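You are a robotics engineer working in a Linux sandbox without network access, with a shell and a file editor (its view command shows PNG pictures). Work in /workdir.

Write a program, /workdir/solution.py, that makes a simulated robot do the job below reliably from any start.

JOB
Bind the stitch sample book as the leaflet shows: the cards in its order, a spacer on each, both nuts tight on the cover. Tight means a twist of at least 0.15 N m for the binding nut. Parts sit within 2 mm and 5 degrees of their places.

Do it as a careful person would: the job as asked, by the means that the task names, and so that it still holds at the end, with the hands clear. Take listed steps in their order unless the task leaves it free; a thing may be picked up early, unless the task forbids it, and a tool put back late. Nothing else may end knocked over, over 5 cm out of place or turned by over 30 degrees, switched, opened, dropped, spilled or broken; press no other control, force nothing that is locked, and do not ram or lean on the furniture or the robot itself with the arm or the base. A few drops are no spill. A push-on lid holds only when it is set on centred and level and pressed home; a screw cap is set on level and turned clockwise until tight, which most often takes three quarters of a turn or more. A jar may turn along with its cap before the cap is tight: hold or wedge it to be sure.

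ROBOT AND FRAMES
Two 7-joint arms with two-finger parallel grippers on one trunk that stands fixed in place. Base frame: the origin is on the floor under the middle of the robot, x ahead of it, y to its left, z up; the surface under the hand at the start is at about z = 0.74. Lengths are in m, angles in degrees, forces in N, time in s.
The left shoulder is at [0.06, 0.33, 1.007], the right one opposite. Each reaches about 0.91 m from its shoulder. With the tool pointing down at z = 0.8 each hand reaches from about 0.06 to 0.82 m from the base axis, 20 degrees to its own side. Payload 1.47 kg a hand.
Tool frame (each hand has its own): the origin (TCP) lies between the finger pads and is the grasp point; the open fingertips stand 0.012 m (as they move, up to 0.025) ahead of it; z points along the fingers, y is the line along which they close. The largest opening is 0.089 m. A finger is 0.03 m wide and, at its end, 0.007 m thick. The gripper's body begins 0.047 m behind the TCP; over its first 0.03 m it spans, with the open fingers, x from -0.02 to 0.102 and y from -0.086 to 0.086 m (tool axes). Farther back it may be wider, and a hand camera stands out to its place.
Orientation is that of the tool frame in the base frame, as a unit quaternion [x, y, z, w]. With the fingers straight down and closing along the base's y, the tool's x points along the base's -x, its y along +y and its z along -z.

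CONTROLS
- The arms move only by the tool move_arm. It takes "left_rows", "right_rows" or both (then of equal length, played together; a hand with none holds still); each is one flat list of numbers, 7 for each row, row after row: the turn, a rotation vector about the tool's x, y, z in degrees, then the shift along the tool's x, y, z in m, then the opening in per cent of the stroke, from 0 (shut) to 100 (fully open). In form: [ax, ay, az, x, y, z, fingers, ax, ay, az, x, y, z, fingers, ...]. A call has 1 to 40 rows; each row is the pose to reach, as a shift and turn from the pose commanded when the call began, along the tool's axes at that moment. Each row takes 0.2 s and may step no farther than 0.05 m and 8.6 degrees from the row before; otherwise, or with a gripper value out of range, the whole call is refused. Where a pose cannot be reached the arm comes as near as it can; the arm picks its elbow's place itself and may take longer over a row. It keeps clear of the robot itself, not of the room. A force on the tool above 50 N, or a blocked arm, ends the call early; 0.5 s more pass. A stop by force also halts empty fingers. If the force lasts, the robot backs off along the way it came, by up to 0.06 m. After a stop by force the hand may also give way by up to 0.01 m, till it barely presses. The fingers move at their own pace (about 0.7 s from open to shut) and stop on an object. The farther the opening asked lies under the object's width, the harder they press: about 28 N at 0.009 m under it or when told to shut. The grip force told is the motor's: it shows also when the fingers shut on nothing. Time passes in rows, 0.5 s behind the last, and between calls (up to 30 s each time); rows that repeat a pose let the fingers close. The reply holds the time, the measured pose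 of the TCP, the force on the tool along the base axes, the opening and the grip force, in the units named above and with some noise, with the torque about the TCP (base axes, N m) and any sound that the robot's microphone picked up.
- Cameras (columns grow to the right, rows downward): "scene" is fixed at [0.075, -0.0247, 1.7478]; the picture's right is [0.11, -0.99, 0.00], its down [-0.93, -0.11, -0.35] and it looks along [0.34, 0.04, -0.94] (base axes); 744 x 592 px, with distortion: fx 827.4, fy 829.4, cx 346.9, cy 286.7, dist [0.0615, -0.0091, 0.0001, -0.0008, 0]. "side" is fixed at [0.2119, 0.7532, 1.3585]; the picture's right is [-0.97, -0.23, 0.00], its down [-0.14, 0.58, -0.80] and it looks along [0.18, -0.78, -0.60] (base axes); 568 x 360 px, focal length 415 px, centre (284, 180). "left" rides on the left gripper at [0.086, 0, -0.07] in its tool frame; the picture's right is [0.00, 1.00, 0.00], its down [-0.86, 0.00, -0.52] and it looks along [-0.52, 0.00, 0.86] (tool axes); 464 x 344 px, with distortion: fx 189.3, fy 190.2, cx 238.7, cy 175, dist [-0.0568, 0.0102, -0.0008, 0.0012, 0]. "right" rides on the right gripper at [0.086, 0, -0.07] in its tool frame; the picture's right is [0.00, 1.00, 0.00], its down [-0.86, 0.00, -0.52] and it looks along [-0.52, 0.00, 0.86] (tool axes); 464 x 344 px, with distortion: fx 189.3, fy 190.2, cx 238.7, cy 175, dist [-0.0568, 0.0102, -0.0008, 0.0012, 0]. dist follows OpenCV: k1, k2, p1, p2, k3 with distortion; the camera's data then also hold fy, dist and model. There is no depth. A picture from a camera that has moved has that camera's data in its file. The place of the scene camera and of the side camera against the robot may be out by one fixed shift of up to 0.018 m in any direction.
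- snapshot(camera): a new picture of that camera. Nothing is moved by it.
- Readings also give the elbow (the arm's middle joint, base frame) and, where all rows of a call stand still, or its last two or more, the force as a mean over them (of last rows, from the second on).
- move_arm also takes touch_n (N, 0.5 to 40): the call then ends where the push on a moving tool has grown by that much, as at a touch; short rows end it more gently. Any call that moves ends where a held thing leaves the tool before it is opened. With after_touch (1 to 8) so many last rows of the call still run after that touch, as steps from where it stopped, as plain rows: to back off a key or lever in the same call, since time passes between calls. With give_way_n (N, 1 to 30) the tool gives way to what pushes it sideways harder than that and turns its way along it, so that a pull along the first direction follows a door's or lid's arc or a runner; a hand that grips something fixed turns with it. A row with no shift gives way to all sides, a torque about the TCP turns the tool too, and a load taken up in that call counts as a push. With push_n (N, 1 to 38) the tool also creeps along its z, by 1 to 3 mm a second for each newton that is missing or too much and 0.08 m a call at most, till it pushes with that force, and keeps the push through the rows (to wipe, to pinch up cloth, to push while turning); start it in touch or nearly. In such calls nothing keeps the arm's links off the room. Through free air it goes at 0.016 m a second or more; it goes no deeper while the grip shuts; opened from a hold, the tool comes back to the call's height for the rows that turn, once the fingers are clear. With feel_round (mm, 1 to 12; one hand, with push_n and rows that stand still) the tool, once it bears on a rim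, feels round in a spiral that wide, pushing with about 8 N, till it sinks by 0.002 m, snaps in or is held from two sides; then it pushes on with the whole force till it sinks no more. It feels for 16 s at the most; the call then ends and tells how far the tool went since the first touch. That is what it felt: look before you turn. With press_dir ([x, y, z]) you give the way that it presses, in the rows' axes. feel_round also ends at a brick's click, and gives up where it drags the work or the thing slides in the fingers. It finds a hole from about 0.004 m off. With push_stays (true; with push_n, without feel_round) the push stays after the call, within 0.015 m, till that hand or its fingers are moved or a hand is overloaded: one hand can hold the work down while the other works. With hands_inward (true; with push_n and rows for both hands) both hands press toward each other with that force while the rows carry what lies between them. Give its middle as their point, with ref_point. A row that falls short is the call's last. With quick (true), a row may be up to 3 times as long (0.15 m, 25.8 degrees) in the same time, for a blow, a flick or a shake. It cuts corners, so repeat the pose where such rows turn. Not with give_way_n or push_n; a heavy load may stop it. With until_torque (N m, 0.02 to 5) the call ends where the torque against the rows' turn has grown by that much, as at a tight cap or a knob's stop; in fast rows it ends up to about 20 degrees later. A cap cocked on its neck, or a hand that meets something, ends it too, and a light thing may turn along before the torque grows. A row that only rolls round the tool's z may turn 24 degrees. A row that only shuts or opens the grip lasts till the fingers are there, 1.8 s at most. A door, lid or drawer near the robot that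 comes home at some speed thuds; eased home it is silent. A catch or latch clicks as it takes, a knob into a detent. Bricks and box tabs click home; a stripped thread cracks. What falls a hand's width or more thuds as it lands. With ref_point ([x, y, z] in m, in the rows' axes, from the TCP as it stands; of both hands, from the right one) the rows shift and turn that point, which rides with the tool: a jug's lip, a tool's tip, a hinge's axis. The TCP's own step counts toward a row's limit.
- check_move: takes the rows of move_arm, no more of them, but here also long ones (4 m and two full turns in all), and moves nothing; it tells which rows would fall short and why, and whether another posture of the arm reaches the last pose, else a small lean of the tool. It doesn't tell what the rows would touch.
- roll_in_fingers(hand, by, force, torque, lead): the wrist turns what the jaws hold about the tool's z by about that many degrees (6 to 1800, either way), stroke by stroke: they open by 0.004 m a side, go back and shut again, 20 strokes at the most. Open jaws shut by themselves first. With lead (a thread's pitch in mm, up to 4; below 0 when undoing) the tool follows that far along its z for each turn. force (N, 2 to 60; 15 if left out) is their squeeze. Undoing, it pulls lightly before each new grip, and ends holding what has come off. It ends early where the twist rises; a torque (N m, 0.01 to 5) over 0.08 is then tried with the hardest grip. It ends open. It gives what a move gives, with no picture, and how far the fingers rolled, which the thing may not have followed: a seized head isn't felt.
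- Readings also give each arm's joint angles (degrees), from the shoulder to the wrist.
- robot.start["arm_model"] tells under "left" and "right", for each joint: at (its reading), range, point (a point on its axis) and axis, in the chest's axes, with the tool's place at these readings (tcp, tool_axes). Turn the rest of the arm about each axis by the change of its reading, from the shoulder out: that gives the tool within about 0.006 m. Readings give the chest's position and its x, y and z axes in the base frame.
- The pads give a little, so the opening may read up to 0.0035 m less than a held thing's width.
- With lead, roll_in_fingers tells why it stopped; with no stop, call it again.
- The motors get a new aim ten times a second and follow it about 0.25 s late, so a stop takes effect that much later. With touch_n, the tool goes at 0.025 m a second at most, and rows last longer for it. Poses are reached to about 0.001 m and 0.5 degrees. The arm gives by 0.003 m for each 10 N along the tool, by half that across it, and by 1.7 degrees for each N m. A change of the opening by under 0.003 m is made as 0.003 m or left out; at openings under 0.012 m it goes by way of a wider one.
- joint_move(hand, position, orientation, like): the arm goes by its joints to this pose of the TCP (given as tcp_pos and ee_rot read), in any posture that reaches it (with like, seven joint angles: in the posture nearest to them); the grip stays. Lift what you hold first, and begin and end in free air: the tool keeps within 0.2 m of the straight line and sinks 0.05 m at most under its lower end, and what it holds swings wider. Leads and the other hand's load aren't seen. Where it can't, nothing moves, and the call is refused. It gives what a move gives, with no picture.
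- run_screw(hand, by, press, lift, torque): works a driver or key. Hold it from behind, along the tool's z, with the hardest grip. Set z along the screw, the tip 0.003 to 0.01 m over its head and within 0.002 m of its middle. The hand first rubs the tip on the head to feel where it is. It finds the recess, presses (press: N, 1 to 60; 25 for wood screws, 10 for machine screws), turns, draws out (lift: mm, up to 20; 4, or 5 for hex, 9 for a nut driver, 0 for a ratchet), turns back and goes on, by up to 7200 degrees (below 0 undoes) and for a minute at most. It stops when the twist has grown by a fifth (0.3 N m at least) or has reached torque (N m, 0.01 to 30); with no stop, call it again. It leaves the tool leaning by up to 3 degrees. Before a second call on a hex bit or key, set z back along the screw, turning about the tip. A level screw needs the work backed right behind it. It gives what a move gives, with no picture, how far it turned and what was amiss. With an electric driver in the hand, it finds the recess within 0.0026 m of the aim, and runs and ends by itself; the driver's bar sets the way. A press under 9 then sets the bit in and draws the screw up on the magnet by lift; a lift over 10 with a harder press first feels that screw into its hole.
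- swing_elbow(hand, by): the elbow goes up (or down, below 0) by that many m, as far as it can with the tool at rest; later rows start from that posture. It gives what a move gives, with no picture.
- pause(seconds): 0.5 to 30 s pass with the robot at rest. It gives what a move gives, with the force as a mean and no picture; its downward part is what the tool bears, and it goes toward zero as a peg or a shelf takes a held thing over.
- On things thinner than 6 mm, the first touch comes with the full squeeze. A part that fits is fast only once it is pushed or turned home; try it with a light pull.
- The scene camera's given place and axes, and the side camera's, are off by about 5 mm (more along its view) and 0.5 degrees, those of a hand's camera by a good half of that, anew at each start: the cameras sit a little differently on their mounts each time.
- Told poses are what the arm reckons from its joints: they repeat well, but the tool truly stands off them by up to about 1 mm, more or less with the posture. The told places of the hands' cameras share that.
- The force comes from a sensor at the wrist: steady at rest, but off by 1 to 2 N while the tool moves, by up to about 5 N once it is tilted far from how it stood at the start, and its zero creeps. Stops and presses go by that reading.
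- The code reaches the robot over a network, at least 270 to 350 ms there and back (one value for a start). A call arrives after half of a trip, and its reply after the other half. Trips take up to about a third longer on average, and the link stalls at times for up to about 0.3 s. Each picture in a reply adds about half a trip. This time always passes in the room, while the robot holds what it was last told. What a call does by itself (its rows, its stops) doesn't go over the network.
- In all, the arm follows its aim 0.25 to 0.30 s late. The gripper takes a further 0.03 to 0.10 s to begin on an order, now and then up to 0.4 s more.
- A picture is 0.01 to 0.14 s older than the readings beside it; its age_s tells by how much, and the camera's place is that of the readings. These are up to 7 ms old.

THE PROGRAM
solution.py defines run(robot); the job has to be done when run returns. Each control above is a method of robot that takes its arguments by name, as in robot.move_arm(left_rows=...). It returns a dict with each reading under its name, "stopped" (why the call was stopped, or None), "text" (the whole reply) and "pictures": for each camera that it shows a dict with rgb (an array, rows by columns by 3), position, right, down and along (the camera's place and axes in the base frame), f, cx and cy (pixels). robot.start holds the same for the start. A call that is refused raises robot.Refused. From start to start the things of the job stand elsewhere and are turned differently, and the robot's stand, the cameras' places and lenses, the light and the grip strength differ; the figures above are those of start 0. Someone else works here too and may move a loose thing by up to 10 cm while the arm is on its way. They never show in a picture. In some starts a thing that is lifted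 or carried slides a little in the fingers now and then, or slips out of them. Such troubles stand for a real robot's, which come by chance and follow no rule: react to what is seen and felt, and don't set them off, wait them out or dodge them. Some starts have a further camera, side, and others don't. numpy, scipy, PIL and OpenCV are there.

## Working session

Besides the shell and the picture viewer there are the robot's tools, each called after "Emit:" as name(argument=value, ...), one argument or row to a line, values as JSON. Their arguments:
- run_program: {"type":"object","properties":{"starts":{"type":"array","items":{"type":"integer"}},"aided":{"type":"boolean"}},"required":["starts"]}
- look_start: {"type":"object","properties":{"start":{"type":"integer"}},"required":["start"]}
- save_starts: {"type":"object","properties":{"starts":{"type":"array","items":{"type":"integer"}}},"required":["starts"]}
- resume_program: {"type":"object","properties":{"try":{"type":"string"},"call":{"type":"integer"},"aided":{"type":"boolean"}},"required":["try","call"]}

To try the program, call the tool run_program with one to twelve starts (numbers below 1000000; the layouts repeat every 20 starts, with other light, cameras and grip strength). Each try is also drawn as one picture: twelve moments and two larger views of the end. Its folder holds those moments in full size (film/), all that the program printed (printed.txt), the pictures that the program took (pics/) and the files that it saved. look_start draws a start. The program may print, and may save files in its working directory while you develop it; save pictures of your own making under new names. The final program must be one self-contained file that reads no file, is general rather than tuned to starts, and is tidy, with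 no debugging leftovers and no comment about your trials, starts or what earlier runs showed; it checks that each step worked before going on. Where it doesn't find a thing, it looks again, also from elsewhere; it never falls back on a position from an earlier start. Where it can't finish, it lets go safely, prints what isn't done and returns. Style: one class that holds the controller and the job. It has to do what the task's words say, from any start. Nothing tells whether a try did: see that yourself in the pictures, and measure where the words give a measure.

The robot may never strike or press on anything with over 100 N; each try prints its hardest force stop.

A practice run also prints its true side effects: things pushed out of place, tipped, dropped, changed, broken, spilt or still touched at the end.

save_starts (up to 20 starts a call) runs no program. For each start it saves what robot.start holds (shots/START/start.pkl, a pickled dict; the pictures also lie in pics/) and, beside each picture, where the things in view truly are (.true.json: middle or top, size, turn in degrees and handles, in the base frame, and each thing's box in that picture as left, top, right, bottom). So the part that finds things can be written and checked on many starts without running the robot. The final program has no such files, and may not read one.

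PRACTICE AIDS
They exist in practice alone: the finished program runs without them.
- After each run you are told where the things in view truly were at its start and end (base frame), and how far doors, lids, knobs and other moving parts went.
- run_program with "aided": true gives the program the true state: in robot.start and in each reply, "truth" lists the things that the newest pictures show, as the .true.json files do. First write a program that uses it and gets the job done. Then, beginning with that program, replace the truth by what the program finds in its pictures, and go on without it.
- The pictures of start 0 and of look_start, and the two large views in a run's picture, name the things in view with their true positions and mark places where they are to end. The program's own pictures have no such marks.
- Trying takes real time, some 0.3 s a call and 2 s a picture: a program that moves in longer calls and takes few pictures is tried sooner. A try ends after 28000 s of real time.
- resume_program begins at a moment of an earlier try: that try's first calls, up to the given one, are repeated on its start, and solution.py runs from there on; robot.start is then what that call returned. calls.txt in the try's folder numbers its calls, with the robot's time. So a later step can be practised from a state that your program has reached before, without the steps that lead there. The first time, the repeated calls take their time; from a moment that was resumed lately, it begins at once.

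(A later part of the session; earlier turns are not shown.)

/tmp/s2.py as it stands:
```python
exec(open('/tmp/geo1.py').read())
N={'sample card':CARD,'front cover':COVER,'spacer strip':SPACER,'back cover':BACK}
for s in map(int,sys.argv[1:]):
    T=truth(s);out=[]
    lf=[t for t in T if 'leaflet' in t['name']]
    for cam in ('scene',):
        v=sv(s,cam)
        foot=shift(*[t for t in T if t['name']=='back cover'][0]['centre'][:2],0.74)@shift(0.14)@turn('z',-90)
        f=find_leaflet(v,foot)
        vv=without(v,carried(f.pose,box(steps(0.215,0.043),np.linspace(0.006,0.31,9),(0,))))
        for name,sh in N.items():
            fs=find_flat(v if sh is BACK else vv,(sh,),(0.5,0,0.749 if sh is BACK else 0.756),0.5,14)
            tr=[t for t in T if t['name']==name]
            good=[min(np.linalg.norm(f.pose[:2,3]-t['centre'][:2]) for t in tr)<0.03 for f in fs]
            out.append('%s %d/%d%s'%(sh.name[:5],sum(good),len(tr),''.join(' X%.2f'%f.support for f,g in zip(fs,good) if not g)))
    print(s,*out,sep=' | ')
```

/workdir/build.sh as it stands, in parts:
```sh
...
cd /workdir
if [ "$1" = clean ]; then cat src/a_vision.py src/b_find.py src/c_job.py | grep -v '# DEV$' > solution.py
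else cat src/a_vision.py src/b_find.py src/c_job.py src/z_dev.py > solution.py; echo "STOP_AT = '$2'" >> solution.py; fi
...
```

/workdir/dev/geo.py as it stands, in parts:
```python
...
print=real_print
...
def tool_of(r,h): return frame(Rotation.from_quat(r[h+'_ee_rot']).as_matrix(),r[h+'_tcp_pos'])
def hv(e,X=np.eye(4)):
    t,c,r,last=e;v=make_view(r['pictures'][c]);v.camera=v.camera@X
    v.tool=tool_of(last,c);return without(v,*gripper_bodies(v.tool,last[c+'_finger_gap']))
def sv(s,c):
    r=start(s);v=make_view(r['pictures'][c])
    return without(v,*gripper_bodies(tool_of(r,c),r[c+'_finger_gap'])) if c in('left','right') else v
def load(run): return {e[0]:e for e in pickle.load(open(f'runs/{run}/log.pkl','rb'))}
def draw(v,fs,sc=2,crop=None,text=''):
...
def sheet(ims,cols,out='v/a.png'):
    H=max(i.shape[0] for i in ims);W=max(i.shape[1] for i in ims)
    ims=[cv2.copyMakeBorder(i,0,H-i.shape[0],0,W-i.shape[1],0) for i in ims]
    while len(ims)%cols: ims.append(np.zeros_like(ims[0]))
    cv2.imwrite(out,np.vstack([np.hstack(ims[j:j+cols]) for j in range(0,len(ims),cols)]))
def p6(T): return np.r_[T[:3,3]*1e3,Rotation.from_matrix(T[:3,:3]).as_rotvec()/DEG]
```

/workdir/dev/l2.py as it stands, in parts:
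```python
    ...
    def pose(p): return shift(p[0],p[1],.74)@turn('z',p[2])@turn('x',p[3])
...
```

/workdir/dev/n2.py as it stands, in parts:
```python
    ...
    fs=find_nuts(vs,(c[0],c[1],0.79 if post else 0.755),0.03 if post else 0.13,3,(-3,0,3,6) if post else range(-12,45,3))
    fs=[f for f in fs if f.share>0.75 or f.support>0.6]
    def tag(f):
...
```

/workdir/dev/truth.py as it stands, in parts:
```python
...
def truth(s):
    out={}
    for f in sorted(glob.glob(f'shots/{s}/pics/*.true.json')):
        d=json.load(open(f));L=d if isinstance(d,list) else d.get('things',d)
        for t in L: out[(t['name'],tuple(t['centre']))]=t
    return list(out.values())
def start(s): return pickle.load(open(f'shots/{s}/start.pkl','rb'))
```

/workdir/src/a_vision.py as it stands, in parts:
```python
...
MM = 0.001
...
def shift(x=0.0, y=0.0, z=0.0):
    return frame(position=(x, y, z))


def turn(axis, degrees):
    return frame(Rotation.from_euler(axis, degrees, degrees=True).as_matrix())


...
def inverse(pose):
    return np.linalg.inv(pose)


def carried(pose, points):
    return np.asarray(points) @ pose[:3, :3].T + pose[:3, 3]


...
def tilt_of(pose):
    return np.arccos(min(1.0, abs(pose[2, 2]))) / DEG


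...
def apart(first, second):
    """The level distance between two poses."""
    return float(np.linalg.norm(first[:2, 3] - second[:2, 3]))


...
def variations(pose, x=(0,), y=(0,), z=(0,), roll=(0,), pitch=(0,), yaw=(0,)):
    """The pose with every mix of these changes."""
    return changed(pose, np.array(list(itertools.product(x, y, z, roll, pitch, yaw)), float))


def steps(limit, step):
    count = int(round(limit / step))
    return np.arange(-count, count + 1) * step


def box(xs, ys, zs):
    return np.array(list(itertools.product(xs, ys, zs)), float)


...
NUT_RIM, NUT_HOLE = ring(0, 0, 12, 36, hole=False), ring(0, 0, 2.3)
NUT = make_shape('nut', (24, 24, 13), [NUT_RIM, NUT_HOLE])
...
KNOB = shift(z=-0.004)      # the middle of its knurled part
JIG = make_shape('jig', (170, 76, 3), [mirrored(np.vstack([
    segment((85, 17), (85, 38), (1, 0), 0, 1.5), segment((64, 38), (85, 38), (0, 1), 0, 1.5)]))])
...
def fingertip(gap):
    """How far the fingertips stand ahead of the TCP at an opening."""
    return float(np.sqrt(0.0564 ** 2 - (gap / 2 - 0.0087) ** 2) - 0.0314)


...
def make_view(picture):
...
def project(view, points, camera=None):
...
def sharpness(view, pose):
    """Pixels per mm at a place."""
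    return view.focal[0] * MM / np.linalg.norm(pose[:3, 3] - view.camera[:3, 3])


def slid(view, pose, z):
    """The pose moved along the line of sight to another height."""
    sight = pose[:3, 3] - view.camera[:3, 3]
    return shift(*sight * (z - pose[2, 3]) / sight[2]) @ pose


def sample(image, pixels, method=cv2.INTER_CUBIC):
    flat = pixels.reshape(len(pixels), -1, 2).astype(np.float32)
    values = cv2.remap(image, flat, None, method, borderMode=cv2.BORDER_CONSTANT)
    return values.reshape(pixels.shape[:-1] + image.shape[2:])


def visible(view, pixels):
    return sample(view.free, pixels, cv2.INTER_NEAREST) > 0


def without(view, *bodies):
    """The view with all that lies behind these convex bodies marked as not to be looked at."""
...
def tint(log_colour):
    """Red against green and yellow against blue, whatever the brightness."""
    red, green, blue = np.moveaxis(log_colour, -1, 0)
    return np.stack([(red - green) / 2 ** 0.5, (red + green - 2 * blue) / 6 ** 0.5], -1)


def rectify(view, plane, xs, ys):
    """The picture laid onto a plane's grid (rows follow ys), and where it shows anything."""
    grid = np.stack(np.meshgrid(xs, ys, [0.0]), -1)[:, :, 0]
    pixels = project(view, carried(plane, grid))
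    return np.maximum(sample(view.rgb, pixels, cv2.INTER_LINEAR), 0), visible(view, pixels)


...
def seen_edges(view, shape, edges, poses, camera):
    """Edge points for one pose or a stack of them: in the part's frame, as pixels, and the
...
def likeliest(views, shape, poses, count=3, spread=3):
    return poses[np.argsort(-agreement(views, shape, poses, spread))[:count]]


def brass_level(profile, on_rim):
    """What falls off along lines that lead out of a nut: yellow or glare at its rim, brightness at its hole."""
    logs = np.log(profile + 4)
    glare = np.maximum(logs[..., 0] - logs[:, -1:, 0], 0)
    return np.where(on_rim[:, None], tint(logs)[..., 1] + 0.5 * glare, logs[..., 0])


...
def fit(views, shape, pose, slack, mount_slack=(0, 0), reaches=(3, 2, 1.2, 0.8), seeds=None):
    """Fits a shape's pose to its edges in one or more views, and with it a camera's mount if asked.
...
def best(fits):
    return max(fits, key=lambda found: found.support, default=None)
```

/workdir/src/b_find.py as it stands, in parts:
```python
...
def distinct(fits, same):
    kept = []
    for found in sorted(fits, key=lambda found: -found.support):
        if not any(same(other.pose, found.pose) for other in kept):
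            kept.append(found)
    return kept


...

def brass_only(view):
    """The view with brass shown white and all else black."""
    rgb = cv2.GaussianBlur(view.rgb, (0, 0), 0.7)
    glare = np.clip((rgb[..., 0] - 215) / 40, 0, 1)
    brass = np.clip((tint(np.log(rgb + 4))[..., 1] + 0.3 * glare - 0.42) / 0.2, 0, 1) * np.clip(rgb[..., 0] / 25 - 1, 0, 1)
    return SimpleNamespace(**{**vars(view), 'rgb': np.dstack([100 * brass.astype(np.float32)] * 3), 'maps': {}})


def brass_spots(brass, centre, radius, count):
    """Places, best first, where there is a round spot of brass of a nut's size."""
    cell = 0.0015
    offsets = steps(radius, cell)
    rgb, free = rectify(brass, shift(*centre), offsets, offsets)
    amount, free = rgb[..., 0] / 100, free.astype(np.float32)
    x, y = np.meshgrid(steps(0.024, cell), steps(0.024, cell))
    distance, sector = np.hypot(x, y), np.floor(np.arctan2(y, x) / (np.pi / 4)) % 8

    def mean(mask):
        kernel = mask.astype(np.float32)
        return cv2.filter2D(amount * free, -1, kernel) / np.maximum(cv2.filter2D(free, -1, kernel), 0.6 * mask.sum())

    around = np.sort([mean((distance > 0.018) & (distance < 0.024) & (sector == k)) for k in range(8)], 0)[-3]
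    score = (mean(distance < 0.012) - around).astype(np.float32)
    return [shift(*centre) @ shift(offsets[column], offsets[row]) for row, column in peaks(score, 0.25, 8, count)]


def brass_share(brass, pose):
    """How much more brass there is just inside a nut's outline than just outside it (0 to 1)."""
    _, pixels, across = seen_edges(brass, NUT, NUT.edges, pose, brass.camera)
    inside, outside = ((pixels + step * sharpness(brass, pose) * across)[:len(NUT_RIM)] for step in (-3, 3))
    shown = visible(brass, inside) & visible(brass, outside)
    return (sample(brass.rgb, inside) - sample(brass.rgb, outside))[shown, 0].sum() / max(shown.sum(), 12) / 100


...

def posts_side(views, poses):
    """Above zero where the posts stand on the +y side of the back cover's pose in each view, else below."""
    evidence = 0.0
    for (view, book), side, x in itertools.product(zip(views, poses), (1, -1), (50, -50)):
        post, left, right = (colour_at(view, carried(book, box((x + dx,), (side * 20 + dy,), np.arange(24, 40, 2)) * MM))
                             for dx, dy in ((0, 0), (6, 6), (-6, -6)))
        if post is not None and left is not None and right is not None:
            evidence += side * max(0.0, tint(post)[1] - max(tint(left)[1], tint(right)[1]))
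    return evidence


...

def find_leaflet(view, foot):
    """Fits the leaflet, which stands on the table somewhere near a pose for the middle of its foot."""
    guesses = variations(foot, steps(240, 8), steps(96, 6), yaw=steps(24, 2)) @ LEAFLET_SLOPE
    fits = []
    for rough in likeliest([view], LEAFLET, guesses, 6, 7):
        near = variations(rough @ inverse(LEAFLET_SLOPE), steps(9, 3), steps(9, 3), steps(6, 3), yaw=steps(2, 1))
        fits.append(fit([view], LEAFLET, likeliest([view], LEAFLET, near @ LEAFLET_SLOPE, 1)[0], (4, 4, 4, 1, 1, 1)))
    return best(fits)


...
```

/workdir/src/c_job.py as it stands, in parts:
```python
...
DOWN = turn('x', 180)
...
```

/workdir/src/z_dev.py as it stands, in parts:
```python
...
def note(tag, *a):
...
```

```bash
cd /workdir; cat > /tmp/p.py <<'E'
s=open('src/b_find.py').read()
a=s.index('def brass_only');b=s.index('def brass_spots')
s=s[:a]+'''def brass_only(view):
    """The view with brass shown white and all else black."""
    rgb = cv2.GaussianBlur(view.rgb, (0, 0), 0.7)
    glare = np.clip((rgb.max(-1) - 180) / 50, 0, 1)
    brass = np.clip((tint(np.log(rgb + 4))[..., 1] + 0.3 * glare - 0.42) / 0.2, 0, 1) * np.clip(rgb[..., 0] / 25 - 1, 0, 1)
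    return SimpleNamespace(**{**vars(view), 'rgb': np.dstack([100 * brass.astype(np.float32)] * 3), 'maps': {}})


'''+s[b:]
a=s.index('def brass_share');b=s.index('def posts_side')
s=s[:a]+'''def brass_share(views, pose):
    """The share of a nut's outline that has more brass just inside it than just outside."""
    falls = []
    for view in views:
        _, pixels, across = seen_edges(view, NUT, NUT.edges, pose, view.camera)
        pairs = np.stack([pixels + step * sharpness(view, pose) * across for step in (-3, 3)], 1)[:len(NUT_RIM)]
        level = brass_level(np.maximum(sample(view.rgb, pairs), 0), np.full(len(pairs), True))
        falls += list((level[:, 0] - level[:, 1])[visible(view, pairs).all(1)])
    return np.clip(np.array(falls) / 0.25, 0, 1).sum() / max(len(falls), 16)


def find_nuts(views, centre, radius, count, rises=(0,)):
    """The nuts within a radius of a place, best first; rises (mm) are heights to try against the place's."""
    brass, fits = [brass_only(view) for view in views], []
    for view in brass:
        for spot in brass_spots(view, centre, radius, count):
            if any(apart(slid(view, found.pose @ KNOB, centre[2]), spot) < 0.01 for found in fits):
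                continue
            middles = np.concatenate([variations(slid(view, spot, centre[2] + rise * MM), steps(3, 1.5), steps(3, 1.5))
                                      for rise in rises])
            middles = likeliest(brass, NUT, middles @ inverse(KNOB), 40) @ KNOB
            options = []
            for tilt, ways, sway, handicap in NUT_LIES[:None if len(views) > 1 else 2]:
                guesses = np.concatenate([middles @ turn('z', way * 360 / ways) @ turn('x', tilt) @ inverse(KNOB)
                                          for way in range(ways)])
                found = best(fit(views, NUT, guess, (2, 2, 2, 1, sway, 0), reaches=(2, 1.5, 1, 0.8))
                             for guess in likeliest(brass, NUT, guesses, 3, 1))
                found.support -= handicap
                options.append(found)
            found = best(options)
            found.options, found.share = options, brass_share(views, found.pose)  # DEV
            if found.support > NUT_LIMITS[0] and brass_share(views, found.pose) > NUT_LIMITS[1]:
                found.tint = None
                fits.append(found)
    return distinct(fits, lambda *poses: apart(*poses) < 0.015)


'''+s[b:]
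open('src/b_find.py','w').write(s)
s=open('src/a_vision.py').read()
s=s.replace("JIG = make_shape","""# How a nut can lie: its tilt, the headings to try, how far its heading may sway, and a handicap for rarer ways.
NUT_LIES = ((0, 1, 1, 0), (42, 16, 8, 0.03), (90, 24, 8, 0.03), (180, 1, 1, 0.12))
NUT_LIMITS = (0.3, 0.5)
JIG = make_shape""")
open('src/a_vision.py','w').write(s)
s=open('dev/n2.py').read()
s=s.replace("fs=[f for f in fs if f.share>0.75 or f.support>0.6]","fs=[f for f in fs if f.share>0.7 or f.support>0.55]")
open('dev/n2.py','w').write(s)
E
python3 /tmp/p.py
(timeout 500 python3 dev/n2.py 0 > /tmp/n0.txt 2>&1 &) ; timeout 500 python3 dev/n2.py 1 > /tmp/n1.txt 2>&1; sleep 8; cat /tmp/n0.txt /tmp/n1.txt | sort -n | cut -d' ' -f1,5- | sed 's/ alt / /g' | cut -c1-130; cat dev/truth.py dev/s2.py
```

```text
0 [0.73/1.00 e(0.4 0.6 2.4) t0 0.54 t42] [0.38/0.85 (531.6 -254.4 754.9) t42 0.25 t90] [0.31/0.85 (563.9 -255.3 763.3) t42 0.26 t9
1 [0.76/1.00 e(0.5 0.9 1.6) t0 0.52 t42] [0.49/0.85 (564.1 -275.0 740.9) t42 0.31 t180] [0.34/0.87 (531.6 -267.3 748.1) t42 0.31 t
2 [0.77/1.00 e(-0.8 0.6 1.5) t0 0.57 t42] [0.35/0.79 (531.5 -203.2 754.7) t42 0.20 t0]
3 [0.73/1.00 e(-0.9 0.6 1.1) t0 0.50 t42]
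4 [0.80/1.00 e(-0.8 1.5 1.7) t0 0.49 t42] [0.35/0.92 (580.4 -201.6 758.1) t42 0.24 t90]
5 [0.80/1.00 e(-1.1 2.0 2.1) t0 0.53 t42] [0.39/0.89 (579.5 -207.1 750.4) t42 0.30 t90] [0.34/0.73 (601.4 -218.5 740.9) t42 0.25 t
6 [0.73/1.00 e(1.2 0.1 2.4) t0 0.52 t42] [0.42/0.80 (532.6 -303.5 756.2) t42 0.23 t90] [0.31/0.77 (569.0 -317.2 751.3) t90 0.28 t4
7 [0.75/1.00 e(1.0 -0.3 2.1) t0 0.43 t90] [0.36/0.90 (532.0 -313.6 746.8) t42 0.31 t90] [0.35/0.87 (563.7 -311.5 756.3) t42 0.22 t
8 [0.72/1.00 e(-0.7 0.5 2.7) t0 0.61 t42] [0.37/0.91 (630.4 -207.6 753.2) t42 0.29 t0]
9 [0.74/1.00 e(-1.4 0.9 1.9) t0 0.61 t42] [0.31/0.76 (664.6 -205.7 754.4) t90 0.18 t42]
10 [0.60/1.00 (336.3 -133.8 754.8) t0 0.42 t42]
11 [0.64/1.00 (483.1 -145.7 754.1) t0 0.52 t42]
12 [0.50/1.00 (543.0 -39.0 792.6) t0 0.41 t42]
13 [0.72/1.00 (603.7 235.3 754.7) t0 0.55 t42]
14 [0.61/1.00 (542.5 60.2 789.2) t0 0.46 t42]
15 [0.60/1.00 (543.4 -40.5 790.7) t0 0.44 t42]
16 [0.65/1.00 (398.3 -256.5 754.2) t0 0.38 t180]
17 [0.68/1.00 (535.3 -243.9 753.6) t0 0.46 t42]
18 [0.64/1.00 (534.7 -245.1 752.6) t0 0.41 t180]
19 [0.65/1.00 (535.0 -245.3 752.3) t0 0.45 t42]
20 [0.70/1.00 (536.3 -246.1 751.0) t0 0.47 t42]
21 [0.56/1.00 (593.1 -139.3 790.7) t0 0.44 t42]
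22 [0.54/1.00 (665.1 114.9 749.5) t42 0.44 t0]
23 [0.54/1.00 (665.0 115.0 749.0) t42 0.44 t0]
24 [0.69/1.00 (531.8 64.7 754.8) t0 0.51 t42]
25 [0.62/1.00 (531.5 65.6 753.6) t0 0.53 t42]
26 [0.67/1.00 (530.4 65.9 752.0) t0 0.54 t42]
27 [0.56/1.00 (530.0 65.8 751.2) t0 0.55 t42]
28 [0.69/1.00 (529.3 64.9 753.4) t0 0.53 t42]
29 [0.74/1.00 (322.9 -25.7 749.8) t0 0.67 t42]
30 [0.49/1.00 (591.2 -89.3 789.3) t0 0.48 t42]
31 [0.66/1.00 (630.0 108.7 753.4) t0 0.58 t42]
32 [0.75/1.00 (533.8 115.7 753.4) t0 0.64 t42]
33 [0.52/1.00 (592.1 8.8 792.3) t0 0.48 t90]
34 [0.51/1.00 (591.5 -90.3 790.2) t0 0.41 t42]
35 [0.88/1.00 e(0.6 -0.5 -0.8) t0 0.55 t42] [0.43/0.84 (567.7 -288.7 753.7) t42 0.26 t90]
36
37 [0.46/0.74 e(0.7 1.1 0.1) t0 0.41 t90]
38 [0.67/1.00 e(0.1 0.6 1.3) t0 0.49 t90] [0.34/0.85 (535.3 -42.7 780.3) t0 0.31 t42]
39 [0.81/1.00 e(0.9 0.8 0.6) t0 0.50 t42]
40 [0.91/1.00 e(0.3 0.4 0.3) t0 0.62 t42]
41 [0.89/1.00 e(-1.2 0.4 2.1) t0 0.59 t42]
42 [0.87/1.00 e(1.5 0.3 -2.2) t0 0.52 t180] [0.32/0.76 (534.7 -57.1 760.4) t42 0.21 t90]
43 [0.75/1.00 e(-0.5 0.8 1.6) t0 0.50 t42]
44 [0.69/1.00 e(-0.6 1.1 1.4) t0 0.45 t180]
45 [0.71/1.00 e(-0.2 0.6 0.8) t0 0.48 t90]
46 [0.83/1.00 e(-0.3 1.2 1.8) t0 0.51 t90] [0.38/0.71 (566.2 -481.8 755.5) t90 0.27 t42] [0.34/0.80 (563.3 -354.5 753.5) t90 0.23 
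47 [0.85/1.00 e(-0.9 1.8 1.1) t0 0.58 t42] [0.80/1.00 (613.1 -165.9 749.4) t42 0.47 t90] [0.61/0.90 (565.0 -369.5 744.4) t42 0.37 
48 [0.37/0.71 (636.2 -305.5 791.8) t42 0.21 t0]
49 [0.69/1.00 e(0.4 1.3 1.6) t0 0.58 t42]
50 [0.58/1.00 e(-2.0 2.6 -1.9) t0 0.42 t42]
51 [0.71/1.00 e(0.4 0.6 2.1) t0 0.57 t42]
52
53 [0.72/1.00 e(-0.1 0.6 0.3) t0 0.49 t42] [0.42/0.78 (564.6 -209.7 757.8) t42 0.32 t90]
54 [0.76/1.00 e(-0.9 1.8 2.1) t0 0.57 t42]
55 [0.80/1.00 e(-0.6 0.6 0.6) t0 0.58 t42] [0.30/0.81 (576.6 -215.7 740.1) t42 0.25 t90]
56
57
58 [0.90/1.00 e(0.4 0.2 2.6) t0 0.66 t42] [0.39/0.70 (573.5 -314.9 746.2) t42 0.34 t90]
59 [0.68/1.00 e(0.2 0.4 2.7) t0 0.55 t42] [0.36/0.88 (631.1 -215.6 740.3) t42 0.22 t90]
import json,glob,pickle,numpy as np
def truth(s):
    out={}
    for f in sorted(glob.glob(f'shots/{s}/pics/*.true.json')):
        d=json.load(open(f));L=d if isinstance(d,list) else d.get('things',d)
        for t in L: out[(t['name'],tuple(t['centre']))]=t
    return list(out.values())
def start(s): return pickle.load(open(f'shots/{s}/start.pkl','rb'))
exec(open('/workdir/dev/geo.py').read())
N={'sample card':CARD,'front cover':COVER,'spacer strip':SPACER,'back cover':BACK}
for s in map(int,sys.argv[1:]):
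    T=truth(s);out=[]
    lf=[t for t in T if 'leaflet' in t['name']]
    for cam in ('scene',):
        v=sv(s,cam)
        foot=shift(*[t for t in T if t['name']=='back cover'][0]['centre'][:2],0.74)@shift(0.14)@turn('z',-90)
        f=find_leaflet(v,foot)
        vv=without(v,carried(f.pose,box(steps(0.215,0.043),np.linspace(0.006,0.31,9),(0,))))
        for name,sh in N.items():
            fs=find_flat([v if sh is BACK else vv],sh,(0.5,0,0.749 if sh is BACK else 0.756),0.5,14)
            tr=[t for t in T if t['name']==name]
            good=[min(np.linalg.norm(f.pose[:2,3]-t['centre'][:2]) for t in tr)<0.03 for f in fs]
            out.append('%s %d/%d%s'%(sh.name[:5],sum(good),len(tr),''.join(' X%.2f'%f.support for f,g in zip(fs,good) if not g)))
    print(s,*out,sep=' | ')
```

```bash
cd /workdir; cat > dev/n3.py <<'E'
exec(open('/workdir/dev/geo.py').read())
for s in map(int,sys.argv[1:]):
    T=truth(s);v=sv(s,'scene');bc=[t for t in T if t['name']=='back cover'][0]
    f=find_leaflet(v,shift(*bc['centre'][:2],0.74)@shift(0.14)@turn('z',-90))
    vv=without(v,carried(f.pose,box(steps(0.215,0.043),np.linspace(0.006,0.31,9),(0,))))
    t0=time.time();fs=find_nuts([vv],(0.5,0,0.755),0.5,8);tr=[t for t in T if t['name']=='binding nut']
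    print(s,[(round(t['centre'][0]-bc['centre'][0],3),round(t['centre'][1]-bc['centre'][1],3),t['tilt']) for t in tr],'lf %.3f'%(f.pose[0,3]-bc['centre'][0]),*['%s%.2f/%.2f t%.0f'%('' if min(np.linalg.norm(f.pose[:2,3]-t['centre'][:2]) for t in tr)<0.03 else 'X',f.support,f.share,tilt_of(f.pose)) for f in fs if f.share>0.8],'%.0fs'%(time.time()-t0),sep=' | ')
E
(python3 dev/n3.py 0 1 2 3 4 5 6 7 8 9 > /tmp/n0.txt 2>&1 &) ; python3 dev/n3.py 10 11 12 13 14 15 16 17 18 19 > /tmp/n1.txt 2>&1; sleep 5; cat /tmp/n0.txt /tmp/n1.txt; python3 - <<'E'
exec(open('/workdir/dev/geo.py').read())
for s in (0,14,5):
    for t in truth(s):
        if t['name'] not in('sample card','spacer strip','binding nut'): print(s,{k:v for k,v in t.items() if k not in('box','handles')})
E
```

```text
0 | [(0.081, 0.225, 0), (-0.188, -0.144, 0)] | lf 0.145 | 0.78/1.00 t0 | 1s
1 | [(0.104, 0.111, 0), (0.018, -0.165, 0)] | lf 0.153 | 0.90/1.00 t0 | 0.83/1.00 t0 | 1s
2 | [(0.092, 0.207, 38), (-0.175, -0.167, 0)] | lf 0.159 | 0.96/1.00 t0 | 1s
3 | [(0.042, 0.162, 0), (-0.228, -0.17, 0)] | lf 0.122 | 1.00/1.00 t0 | 0.98/1.00 t0 | 1s
4 | [(0.093, 0.23, 9), (-0.143, -0.18, 0)] | lf 0.140 | 1.00/1.00 t0 | X0.32/0.97 t42 | 1s
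5 | [(0.098, 0.202, 0), (-0.039, -0.173, 0)] | lf 0.146 | 1.00/1.00 t0 | 0.96/1.00 t0 | 1s
6 | [(0.091, -0.028, 42), (0.068, -0.125, 0)] | lf 0.148 | 0.94/1.00 t0 | 0.80/1.00 t42 | 1s
7 | [(0.065, 0.143, 0), (0.073, -0.173, 0)] | lf 0.155 | 0.67/1.00 t0 | X0.41/0.98 t42 | 1s
8 | [(0.058, 0.148, 0), (-0.249, 0.015, 0)] | lf 0.153 | 0.92/1.00 t0 | 1s
9 | [(0.091, 0.212, 43), (-0.013, -0.134, 0)] | lf 0.129 | 0.87/1.00 t0 | 0.80/1.00 t42 | 1s
10 | [(0.096, 0.063, 7), (0.064, -0.152, 0)] | lf 0.141 | 0.89/1.00 t0 | 0.63/1.00 t0 | X0.36/0.95 t42 | X0.32/0.94 t42 | 1s
11 | [(0.099, 0.187, 0), (0.068, -0.177, 0)] | lf 0.128 | 0.94/1.00 t0 | X0.37/0.99 t42 | 1s
12 | [(0.079, 0.017, 0), (0.068, -0.169, 0)] | lf 0.131 | 0.96/1.00 t0 | 0.73/1.00 t0 | 1s
13 | [(0.123, 0.212, 0), (0.05, -0.164, 0)] | lf 0.140 | 0.94/1.00 t0 | 1s
14 | [(0.024, 0.128, 0), (0.034, -0.143, 0)] | lf 0.143 | 0.87/1.00 t0 | 0.79/1.00 t0 | 1s
15 | [(0.115, 0.017, 0), (0.095, -0.103, 7)] | lf 0.150 | 0.90/1.00 t0 | 0.74/0.99 t42 | X0.47/0.97 t42 | 1s
16 | [(0.069, 0.015, 0), (-0.04, -0.144, 0)] | lf 0.155 | 0.90/1.00 t0 | 0.79/1.00 t0 | X0.36/0.81 t42 | 1s
17 | [(0.069, 0.011, 0), (0.111, -0.213, 0)] | lf 0.152 | 0.83/1.00 t0 | 0.71/1.00 t0 | 1s
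18 | [(0.091, 0.023, 46), (0.056, -0.171, 0)] | lf 0.158 | 0.87/1.00 t0 | 0.64/1.00 t42 | X0.33/0.83 t42 | 1s
19 | [(0.08, 0.085, 0), (-0.088, -0.145, 0)] | lf 0.135 | 0.96/1.00 t0 | 0.69/1.00 t0 | X0.34/0.83 t42 | 1s
0 {'name': 'front cover', 'centre': [0.448, -0.275, 0.756], 'size': [0.15, 0.056, 0.003], 'yaw': -90.0, 'tilt': 0, 'foot_top_z': [0.755, 0.758]}
0 {'name': 'book parts board', 'centre': [0.448, 0.01, 0.747], 'size': [0.76, 0.32, 0.015], 'yaw': -90.0, 'tilt': 0, 'foot_top_z': [0.74, 0.755]}
0 {'name': 'sample book leaflet', 'centre': [0.747, -0.022, 0.873], 'size': [0.42, 0.193, 0.265], 'yaw': -90.0, 'tilt': 0, 'foot_top_z': [0.74, 1.005]}
0 {'name': 'back cover', 'centre': [0.523, 0.01, 0.768], 'size': [0.154, 0.06, 0.044], 'yaw': -90.0, 'tilt': 0, 'foot_top_z': [0.746, 0.79]}
14 {'name': 'front cover', 'centre': [0.548, -0.425, 0.756], 'size': [0.15, 0.056, 0.003], 'yaw': -90.0, 'tilt': 0, 'foot_top_z': [0.755, 0.758]}
14 {'name': 'book parts board', 'centre': [0.548, -0.14, 0.747], 'size': [0.76, 0.32, 0.015], 'yaw': -90.0, 'tilt': 0, 'foot_top_z': [0.74, 0.755]}
14 {'name': 'back cover', 'centre': [0.623, -0.14, 0.768], 'size': [0.154, 0.06, 0.044], 'yaw': -90.0, 'tilt': 0, 'foot_top_z': [0.746, 0.79]}
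5 {'name': 'front cover', 'centre': [0.398, -0.375, 0.756], 'size': [0.15, 0.056, 0.003], 'yaw': -90.0, 'tilt': 0, 'foot_top_z': [0.755, 0.758]}
5 {'name': 'back cover', 'centre': [0.473, -0.09, 0.768], 'size': [0.154, 0.06, 0.044], 'yaw': -90.0, 'tilt': 0, 'foot_top_z': [0.746, 0.79]}
5 {'name': 'sample book leaflet', 'centre': [0.72, -0.126, 0.873], 'size': [0.42, 0.193, 0.265], 'yaw': -95.0, 'tilt': 0, 'foot_top_z': [0.74, 1.005]}
5 {'name': 'book parts board', 'centre': [0.398, -0.09, 0.747], 'size': [0.76, 0.32, 0.015], 'yaw': -90.0, 'tilt': 0, 'foot_top_z': [0.74, 0.755]}
```

```bash
cd /workdir; sed -i 's/if found.support > NUT_LIMITS\[0\] and brass_share(views, found.pose) > NUT_LIMITS\[1\]:/if found.support > 0.48 and brass_share(views, found.pose) > 0.95:/' src/b_find.py; sed -i '/^NUT_LIMITS/d' src/a_vision.py
cat > dev/n4.py <<'E'
exec(open('/workdir/dev/geo.py').read());exec(open('dev/drops.py').read())
ims=[]
for run,ids in (('009_start0',(56,57,62,63)),('009_start2',(71,74,75,85,88,93,96)),('009_start8',(56,57,64,65))):
    L=load(run);S=pickle.load(open(f'runs/{run}/state_ready.pkl','rb'))
    for i in ids:
        v=hv(L[i],S['arms'][L[i][1]].mount)
        pose=v.tool@shift(z=fingertip(0.024)-0.007)@DOWN
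        g=likeliest([brass_only(v)],NUT,variations(pose,x=steps(9,1)),1,1)[0]
        f=fit([v],NUT,g,(2,0.3,0.3,0,0,0),reaches=(2,1.5,1,0.8))
        gs=likeliest([brass_only(v)],NUT,variations(pose@KNOB,x=steps(9,1),pitch=steps(42,6))@inverse(KNOB),6,1)
        h=best(fit([v],NUT,g,(2,0.3,0.3,0,6,0),reaches=(2,1.5,1,0.8)) for g in gs)
        print(run,i,'%.2f'%f.support,p6(inverse(pose)@f.pose)[[0,1,2]],'| %.2f'%h.support,p6(inverse(pose)@h.pose)[[0,1,2,4]],'%.2f'%brass_share([v],f.pose))
        x,y=project(v,carried(pose,(0,0,-.004))).astype(int);ims.append(draw(v,[SimpleNamespace(shape=NUT,pose=f.pose)],4,(x-28,x+28,y-28,y+28),str(i)))
sheet(ims,5)
E
python3 dev/n4.py
```

```text
009_start0 56 0.87 [-0.45  0.07  0.  ] | 0.87 [-0.46  0.07  0.    0.12] 0.94
009_start0 57 0.51 [-0.29  0.07 -0.02] | 0.70 [-0.91  0.07 -0.06 -4.37] 0.81
009_start0 62 0.45 [-1.95 -0.02  0.01] | 0.59 [-1.7  -0.   -0.04 -8.68] 0.88
009_start0 63 0.27 [-1.01 -0.01  0.01] | 0.47 [-1.47 -0.03 -0.09 -2.68] 0.81
009_start2 71 0.60 [-0.19 -0.21  0.01] | 0.63 [-0.22 -0.21 -0.07  3.64] 0.75
009_start2 74 0.69 [-0.44 -0.2   0.02] | 0.72 [-0.57 -0.2   0.    2.84] 0.81
009_start2 75 0.42 [-0.17 -0.12 -0.  ] | 0.48 [ 0.13 -0.11 -0.1   3.02] 0.75
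009_start2 85 0.40 [-1.89 -0.07 -0.  ] | 0.49 [-1.87 -0.09  0.   -2.51] 0.88
009_start2 88 0.29 [-0.96 -0.07  0.02] | 0.38 [ -0.52  -0.04  -0.22 -12.19] 0.81
009_start2 93 0.36 [-1.7  -0.07  0.01] | 0.42 [-1.74 -0.06  0.01 -0.73] 0.88
009_start2 96 0.38 [-1.01 -0.07  0.01] | 0.42 [ -0.64  -0.03  -0.37 -23.45] 0.81
009_start8 56 0.20 [ 0.25 -0.05  0.02] | 0.43 [-0.16 -0.07 -0.07 -2.64] 0.75
009_start8 57 0.45 [-0.98 -0.05  0.02] | 0.52 [ 1.78 -0.05 -0.28 14.79] 0.88
009_start8 64 0.40 [-2.01 -0.07  0.03] | 0.38 [-0.68 -0.07 -0.68 23.58] 0.88
009_start8 65 0.42 [-2.22 -0.06  0.02] | 0.49 [-2.41 -0.1   0.01 -1.22] 0.81
```

View /workdir/v/a.png

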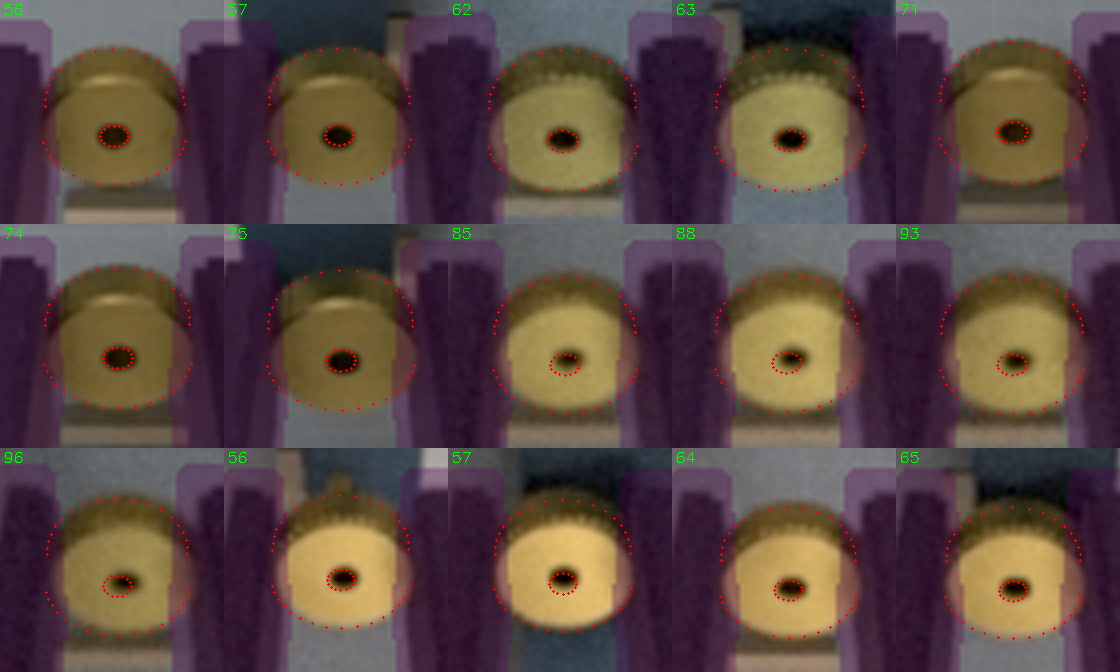

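```bash
cd /workdir; cat > /tmp/p.py <<'E'
s=open('src/b_find.py').read()
s=s.replace('''def find_leaflet(''','''def find_hole(view, guess):
    """The pose of a nut's top by its dark hole, which lies in a guess's plane and near its x axis, or None."""
    xs, ys = steps(0.012, 0.00025), steps(0.007, 0.00025)
    light, (x, y) = rectify(view, guess, xs, ys)[0].sum(-1) + 12, np.meshgrid(xs, ys)
    dip = cv2.GaussianBlur(np.log(light), (0, 0), 12) - cv2.GaussianBlur(np.log(light), (0, 0), 5)
    deepest = np.argmax(dip * (np.abs(x) < 0.007) * (np.abs(y) < 0.003))
    distance = np.hypot(x - x.flat[deepest], y - y.flat[deepest])
    weight = np.clip(0.75 - light / np.median(light[(distance > 0.004) & (distance < 0.006)]), 0, 1) * (distance < 0.0038)
    note('hole', weight.sum() * 0.25 ** 2)  # DEV
    if not 1.2 < weight.sum() * 0.25 ** 2 < 14:
        return None
    return guess @ shift(np.average(x, weights=weight), np.average(y, weights=weight))


def find_leaflet(''')
open('src/b_find.py','w').write(s)
E
python3 /tmp/p.py
cat > dev/n5.py <<'E'
exec(open('/workdir/dev/geo.py').read());exec(open('dev/drops.py').read())
for run,ids in (('009_start0',(56,57,62,63)),('009_start2',(71,74,75,85,88,93,96)),('009_start8',(56,57,64,65))):
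    L=load(run);S=pickle.load(open(f'runs/{run}/state_ready.pkl','rb'))
    for i in ids:
        v=hv(L[i],S['arms'][L[i][1]].mount)
        pose=v.tool@shift(z=fingertip(0.024)-0.007)@DOWN
        f=find_hole(v,pose)
        print(run,i,L[i][1],p6(inverse(pose)@f)[:2],p6(S['arms'][L[i][1]].mount))
E
python3 dev/n5.py; grep -h -E "^(held nut|post|nut )" runs/009_start0/trace.txt runs/009_start8/trace.txt runs/009_start2/trace.txt | cut -c1-130
```

```text
hole 10.113084
009_start0 56 right [-0.44  0.19] [ 0.58 -0.18 -2.73 -0.28  0.25  0.12]
hole 10.958578
009_start0 57 right [-0.76  0.38] [ 0.58 -0.18 -2.73 -0.28  0.25  0.12]
hole 10.375397
009_start0 62 left [-1.43 -0.17] [ 0.83 -0.3   3.26 -0.24  0.12  0.14]
hole 10.63736
009_start0 63 left [-0.64 -0.32] [ 0.83 -0.3   3.26 -0.24  0.12  0.14]
hole 9.786219
009_start2 71 right [-0.11 -0.64] [-0.68 -0.7   2.11 -0.41  0.07  0.05]
hole 10.005334
009_start2 74 right [-0.45 -0.46] [-0.68 -0.7   2.11 -0.41  0.07  0.05]
hole 11.106848
009_start2 75 right [-0.61 -0.58] [-0.68 -0.7   2.11 -0.41  0.07  0.05]
hole 6.736617
009_start2 85 left [-0.69 -0.72] [-0.39  0.93 -1.31 -0.14  0.03  0.03]
hole 7.7347527
009_start2 88 left [ 0.07 -1.12] [-0.39  0.93 -1.31 -0.14  0.03  0.03]
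hole 7.517488
009_start2 93 left [-0.83 -0.87] [-0.39  0.93 -1.31 -0.14  0.03  0.03]
hole 7.5856347
009_start2 96 left [-0.19 -1.25] [-0.39  0.93 -1.31 -0.14  0.03  0.03]
hole 9.614831
009_start8 56 left [ 0.7  -0.59] [-1.28  0.9  -7.25 -0.23 -0.05 -0.04]
hole 9.840551
009_start8 57 left [ 0.38 -0.18] [-1.28  0.9  -7.25 -0.23 -0.05 -0.04]
hole 9.403034
009_start8 64 left [-1.43 -0.66] [-1.28  0.9  -7.25 -0.23 -0.05 -0.04]
hole 9.806844
009_start8 65 left [-1.5 -0.5] [-1.28  0.9  -7.25 -0.23 -0.05 -0.04]
held nut 0.81 [-0.1 0.0 0.1 | 0.00 1.84 0.00] [543.4 -126.3 827.1 | 1.74 -2.65 89.83]
post [0.4 0.1 0.0 | 0.00 0.00 0.00]
held nut 0.79 [-0.2 0.1 0.1 | -0.00 0.10 -0.00] [544.1 -40.2 801.6 | 1.66 -2.69 89.83]
nut ((0.74 [-0.5 -0.4 2.0 | 4.57 3.73 119.58] 4.885))
held nut 0.73 [-0.6 -0.3 0.1 | 0.00 0.47 -0.00] [542.8 148.2 827.9 | -2.26 -2.82 -90.06]
post [-0.9 -0.4 0.0 | 0.00 0.00 0.00]
held nut 0.61 [0.9 -0.2 -0.0 | -0.00 0.08 -0.00] [542.3 61.0 801.0 | -2.19 -2.76 -90.07]
nut ((0.69 [0.8 -0.4 -0.2 | 3.14 -3.12 -89.92] 3.982))
nut ((0.7 [0.6 0.1 -0.2 | 2.81 -1.91 -120.05] 2.812))
held nut 0.53 [0.3 -0.2 0.0 | 0.00 0.36 0.00] [591.8 -2.8 827.0 | -1.23 -2.84 -89.68]
post [0.2 0.1 0.0 | 0.00 0.00 0.00]
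held nut 0.73 [-0.1 -0.0 0.1 | -0.00 0.92 0.00] [592.0 -89.4 801.2 | -0.39 -1.85 -89.84]
nut ((0.72 [0.2 -0.5 0.3 | -2.87 -0.18 89.97] 2.593))
held nut 0.58 [-0.8 -0.2 0.1 | -0.00 1.39 -0.00] [591.6 98.1 827.1 | -3.08 -0.31 -89.79]
post [0.9 -0.1 0.0 | 0.00 0.00 0.00]
held nut 0.67 [0.0 -0.1 0.0 | 0.00 0.01 0.00] [593.3 10.8 800.3 | -2.94 -0.42 -90.11]
nut ((0.7 [0.7 0.4 -0.2 | 2.44 -4.78 -149.87] 3.959))
nut ((0.76 [0.7 -0.3 0.1 | -2.94 0.16 89.97] 2.655))
held nut 0 [0.1 -0.2 0.1 | -0.00 1.48 0.00] [592.3 -226.0 826.3 | 2.68 -3.14 90.14]
held nut 0.75 [-0.1 -0.2 0.2 | -0.00 2.61 0.00] [593.5 -225.9 826.4 | 1.72 -2.04 89.99]
post [0.9 0.4 0.0 | 0.00 0.00 0.00]
held nut 0.72 [0.1 -0.1 0.1 | 0.00 0.31 -0.00] [594.1 -140.7 800.2 | 1.60 -2.05 89.99]
nut ((0.55 [-0.0 0.4 -0.9 | -0.25 -2.13 -149.73] 1.584))
held nut 0.44 [-0.6 -0.1 0.0 | -0.00 -1.17 0.00] [592.2 47.7 826.5 | -1.84 -3.48 -90.00]
held nut 0.21 [4.8 -0.1 4.5 | -0.00 -0.43 0.00] [592.4 42.2 831.1 | -4.50 -3.09 -90.06]
held nut 0.38 [-0.8 -0.1 0.0 | -0.00 -0.04 -0.00] [591.7 47.3 826.9 | -4.16 2.45 -90.09]
held nut 0.22 [2.7 -0.1 3.0 | 0.00 -1.15 0.00] [592.1 43.8 829.5 | -3.01 -4.30 -89.82]
```

```bash
cd /workdir; cat > dev/n5.py <<'E'
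exec(open('/workdir/dev/geo.py').read());exec(open('dev/drops.py').read())
note=lambda *a:0
for run,ids in (('009_start0',(56,57,62,63)),('009_start2',(74,75,85,88,93,96)),('009_start8',(56,57,64,65))):
    L=load(run);S=pickle.load(open(f'runs/{run}/state_ready.pkl','rb'))
    for i in ids:
        A=S['arms'][L[i][1]];v=hv(L[i],A.mount)
        t2=v.camera@inverse(A.mount)@inverse(A.camera)
        pose=t2@shift(z=fingertip(0.024)-0.007)@DOWN
        f=find_hole(v,pose)
        print(run,i,L[i][1],p6(inverse(pose)@f)[:2],p6(inverse(v.tool)@t2))
p=L[i][2]['pictures']['left'];print({k:v for k,v in p.items() if k!='rgb'},L[i][3]['left_ee_rot'],L[i][3]['left_tcp_pos']);print(p6(A.camera))
E
python3 dev/n5.py
```

```text
009_start0 56 right [0.47 0.67] [-0.84  0.49 -0.1   0.01  0.1  -0.08]
009_start0 57 right [0.3 0.7] [-1.21  0.33  0.14  0.02  0.04 -0.05]
009_start0 62 left [-0.58 -0.78] [-1.28 -0.62  0.42 -0.    0.01 -0.05]
009_start0 63 left [-0.58 -0.8 ] [-0.59 -0.47  0.51  0.01  0.01 -0.02]
009_start2 74 right [-0.7  0.3] [ 0.13  0.77  0.14  0.03 -0.06  0.  ]
009_start2 75 right [-0.75  0.29] [ 0.1   0.85  0.08 -0.07 -0.08  0.02]
009_start2 85 left [ 0.01 -0.03] [-0.65  0.67 -0.06 -0.05  0.04  0.  ]
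009_start2 88 left [ 0.27 -0.08] [-0.42  1.01  0.24 -0.1  -0.02 -0.15]
009_start2 93 left [-0.3  -0.04] [-0.58  0.8   0.07 -0.08 -0.06 -0.1 ]
009_start2 96 left [0.2 0. ] [-0.41  1.24  0.03 -0.05 -0.01 -0.09]
009_start8 56 left [0.66 0.18] [-0.51  0.77  0.56 -0.02  0.08  0.09]
009_start8 57 left [0.72 0.24] [-0.45  0.4   0.07 -0.06  0.13  0.08]
009_start8 64 left [-0.69  0.23] [-0.82  0.9   0.08  0.02 -0.01  0.01]
009_start8 65 left [-0.73  0.23] [-0.75  0.69 -0.04 -0.1   0.04 -0.01]
{'position': array([ 0.59, -0.08,  0.89]), 'right': array([-1.,  0., -0.]), 'down': array([0.  , 0.86, 0.52]), 'along': array([ 0.  ,  0.52, -0.86]), 'f': 189.3, 'cx': 238.7, 'cy': 175.0, 'fy': 190.2, 'dist': array([-0.06,  0.01, -0.  ,  0.  ,  0.  ]), 'model': 'radial', 'age_s': 0.086} [-0.706, 0.708, -0.001, 0.001] [0.5936, 0.0096, 0.818]
[ 86.8    0.   -69.1  -24.36 -24.42  87.55]
```

```bash
cd /workdir; cat > dev/c9.py <<'E'
exec(open('/workdir/dev/geo.py').read())
for run in ('009_start0','009_start8'):
    L=load(run);S=pickle.load(open(f'runs/{run}/state_ready.pkl','rb'))
    for h in('left','right'):
        print(run,h,'start',p6(S['arms'][h].camera)[:3])
        R=[(i,p6(inverse(tool_of(e[3],h))@make_view(e[2]['pictures'][h]).camera)[:3],tool_of(e[3],h)) for i,e in L.items() if e[1]==h]
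        print('  '.join('%d:%.1f,%.1f,%.1f'%(i,*d) for i,d,t in R))
        print('mean',np.mean([d for i,d,t in R],0),'std',np.std([d for i,d,t in R],0))
print([ (k,start(s)['left_tcp_pos'], p6(inverse(tool_of(start(s),'left'))@make_view(start(s)['pictures']['left']).camera)[:3]) for k,s in enumerate(range(5))])
print(list(L[10][2].keys()),L[10][2]['text'][:600])
E
python3 dev/c9.py
```

```text
009_start0 left start [ 86.7    0.77 -69.5 ]
0:87.0,0.8,-69.4  1:86.3,-0.7,-69.3  2:85.6,-0.3,-69.1  3:86.3,0.7,-69.4  15:85.3,0.3,-69.2  16:85.5,0.7,-69.2  17:85.3,-0.1,-69.5  18:85.3,-0.1,-69.0  19:86.3,-0.2,-69.4  20:85.7,-0.3,-69.3  21:85.7,0.0,-69.4  22:85.6,0.0,-69.2  31:85.7,0.2,-69.4  32:85.8,-0.1,-69.2  33:85.8,-0.1,-69.2  34:85.6,0.0,-69.4  35:86.1,-0.6,-69.0  36:85.8,0.0,-69.0  37:85.7,0.0,-69.1  38:85.7,-0.2,-69.5  39:86.8,0.1,-69.1  40:87.4,0.1,-68.9  41:87.0,-0.2,-69.5  42:86.8,-0.2,-69.3  43:86.2,-0.7,-69.1  44:85.6,0.1,-69.2  45:85.6,-0.0,-69.5  46:85.7,0.2,-69.3  60:86.5,-0.0,-69.3  61:85.4,-0.2,-69.1  62:85.4,0.1,-69.1  63:86.1,0.3,-69.0  64:85.6,0.1,-69.3  65:85.4,-0.1,-69.2
mean [ 85.93  -0.01 -69.24] std [0.54 0.33 0.16]
009_start0 right start [ 86.56  -0.53 -70.07]
4:85.9,0.6,-70.5  5:85.4,-0.3,-70.2  6:86.2,-0.7,-70.5  7:86.7,0.5,-70.3  8:87.1,0.4,-70.3  9:87.0,0.6,-70.5  10:86.7,0.4,-70.3  11:86.1,0.7,-70.2  12:85.7,-0.3,-70.5  13:85.3,-0.4,-70.4  14:85.6,-0.5,-70.5  23:85.4,-0.1,-70.6  24:85.5,-0.3,-70.4  25:85.5,-0.1,-70.5  26:85.8,-0.0,-70.0  27:86.2,0.9,-70.3  28:86.1,-0.2,-70.2  29:85.7,-0.5,-70.4  30:85.2,-0.3,-70.5  47:85.5,-0.2,-70.1  48:85.5,-0.3,-70.4  49:85.5,-0.3,-69.9  50:85.4,-0.2,-70.1  52:85.8,0.4,-69.9  53:86.2,0.3,-70.4  54:85.6,-0.4,-70.4  55:85.4,-0.4,-70.8  56:85.6,-0.1,-70.3  57:85.3,-0.2,-70.0  58:85.5,0.4,-70.3  59:85.3,-0.7,-70.2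  66:85.3,-0.8,-70.4  67:85.4,-0.6,-70.4
mean [ 85.77  -0.09 -70.32] std [0.5  0.44 0.19]
009_start8 left start [ 86.8   0.  -69.1]
4:85.5,-0.2,-69.5  5:86.3,0.5,-69.7  6:86.9,0.3,-69.1  15:86.2,0.7,-69.2  16:86.3,0.7,-69.1  17:86.2,0.7,-69.3  18:86.1,0.7,-68.9  19:85.7,-0.2,-69.1  20:86.1,0.7,-69.1  21:86.2,0.8,-69.2  22:86.0,1.0,-68.8  31:86.0,1.2,-69.1  32:85.9,0.8,-69.1  33:86.1,0.5,-69.2  34:85.8,0.8,-68.8  35:85.7,-0.2,-69.0  36:86.2,0.7,-68.9  37:86.2,0.7,-69.4  38:86.1,0.8,-68.4  39:86.2,0.5,-69.3  40:86.1,0.6,-69.3  41:86.1,0.7,-68.9  42:86.0,0.8,-68.8  43:85.4,-0.1,-69.2  44:86.0,0.9,-69.1  45:86.3,0.8,-69.3  46:86.1,0.7,-68.6  53:85.6,0.7,-69.4  54:86.0,0.8,-69.2  55:86.2,0.5,-68.7  56:86.2,0.9,-68.7  57:86.2,0.4,-69.2  58:86.1,1.0,-69.1  59:85.9,1.0,-69.1  60:86.6,1.0,-69.1  61:86.1,0.6,-69.1  62:86.1,1.1,-69.1  63:85.7,1.1,-69.3  64:86.0,0.9,-69.0  65:86.0,0.6,-69.2  66:86.0,0.9,-69.3  67:86.2,1.0,-68.8  68:85.9,0.8,-69.3  69:85.9,0.7,-68.9
mean [ 86.05   0.67 -69.09] std [0.26 0.33 0.25]
009_start8 right start [ 85.36  -0.7  -70.27]
0:85.7,-1.0,-70.0  1:86.7,0.6,-70.2  2:85.8,0.4,-70.4  3:85.3,-0.5,-70.4  7:86.6,-0.7,-70.5  8:87.0,-0.7,-70.3  9:86.7,-0.8,-70.4  10:86.7,-0.7,-70.4  11:87.0,0.1,-70.3  12:86.8,-0.9,-70.2  13:87.0,-0.4,-69.7  14:86.8,-0.5,-70.4  23:87.2,-0.6,-70.5  24:86.9,-0.8,-70.5  25:86.6,-0.6,-70.8  26:86.7,-0.8,-70.3  27:87.0,0.6,-70.5  28:86.9,-0.8,-70.1  29:86.9,-0.6,-70.6  30:86.8,-0.5,-70.3  47:87.0,-0.2,-70.4  48:86.7,-0.8,-70.5  49:86.8,-0.5,-70.4  50:86.6,-0.7,-70.3  52:85.9,0.9,-70.3
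mean [ 86.64  -0.43 -70.36] std [0.46 0.52 0.2 ]
[(0, [0.4378, 0.1509, 1.0521], array([ 86.7 ,   0.77, -69.5 ])), (1, [0.4456, 0.1248, 0.9831], array([ 86.8 ,  -0.17, -69.1 ])), (2, [0.4588, 0.0605, 1.017], array([ 87.1,  -0.1, -69.2])), (3, [0.43, 0.1713, 1.07], array([ 86.1,  -0.8, -69.2])), (4, [0.3887, 0.0488, 1.0483], array([ 86.16,  -0.34, -69.37]))]
['stopped', 'text', 'taken', 'pictures'] taken
```

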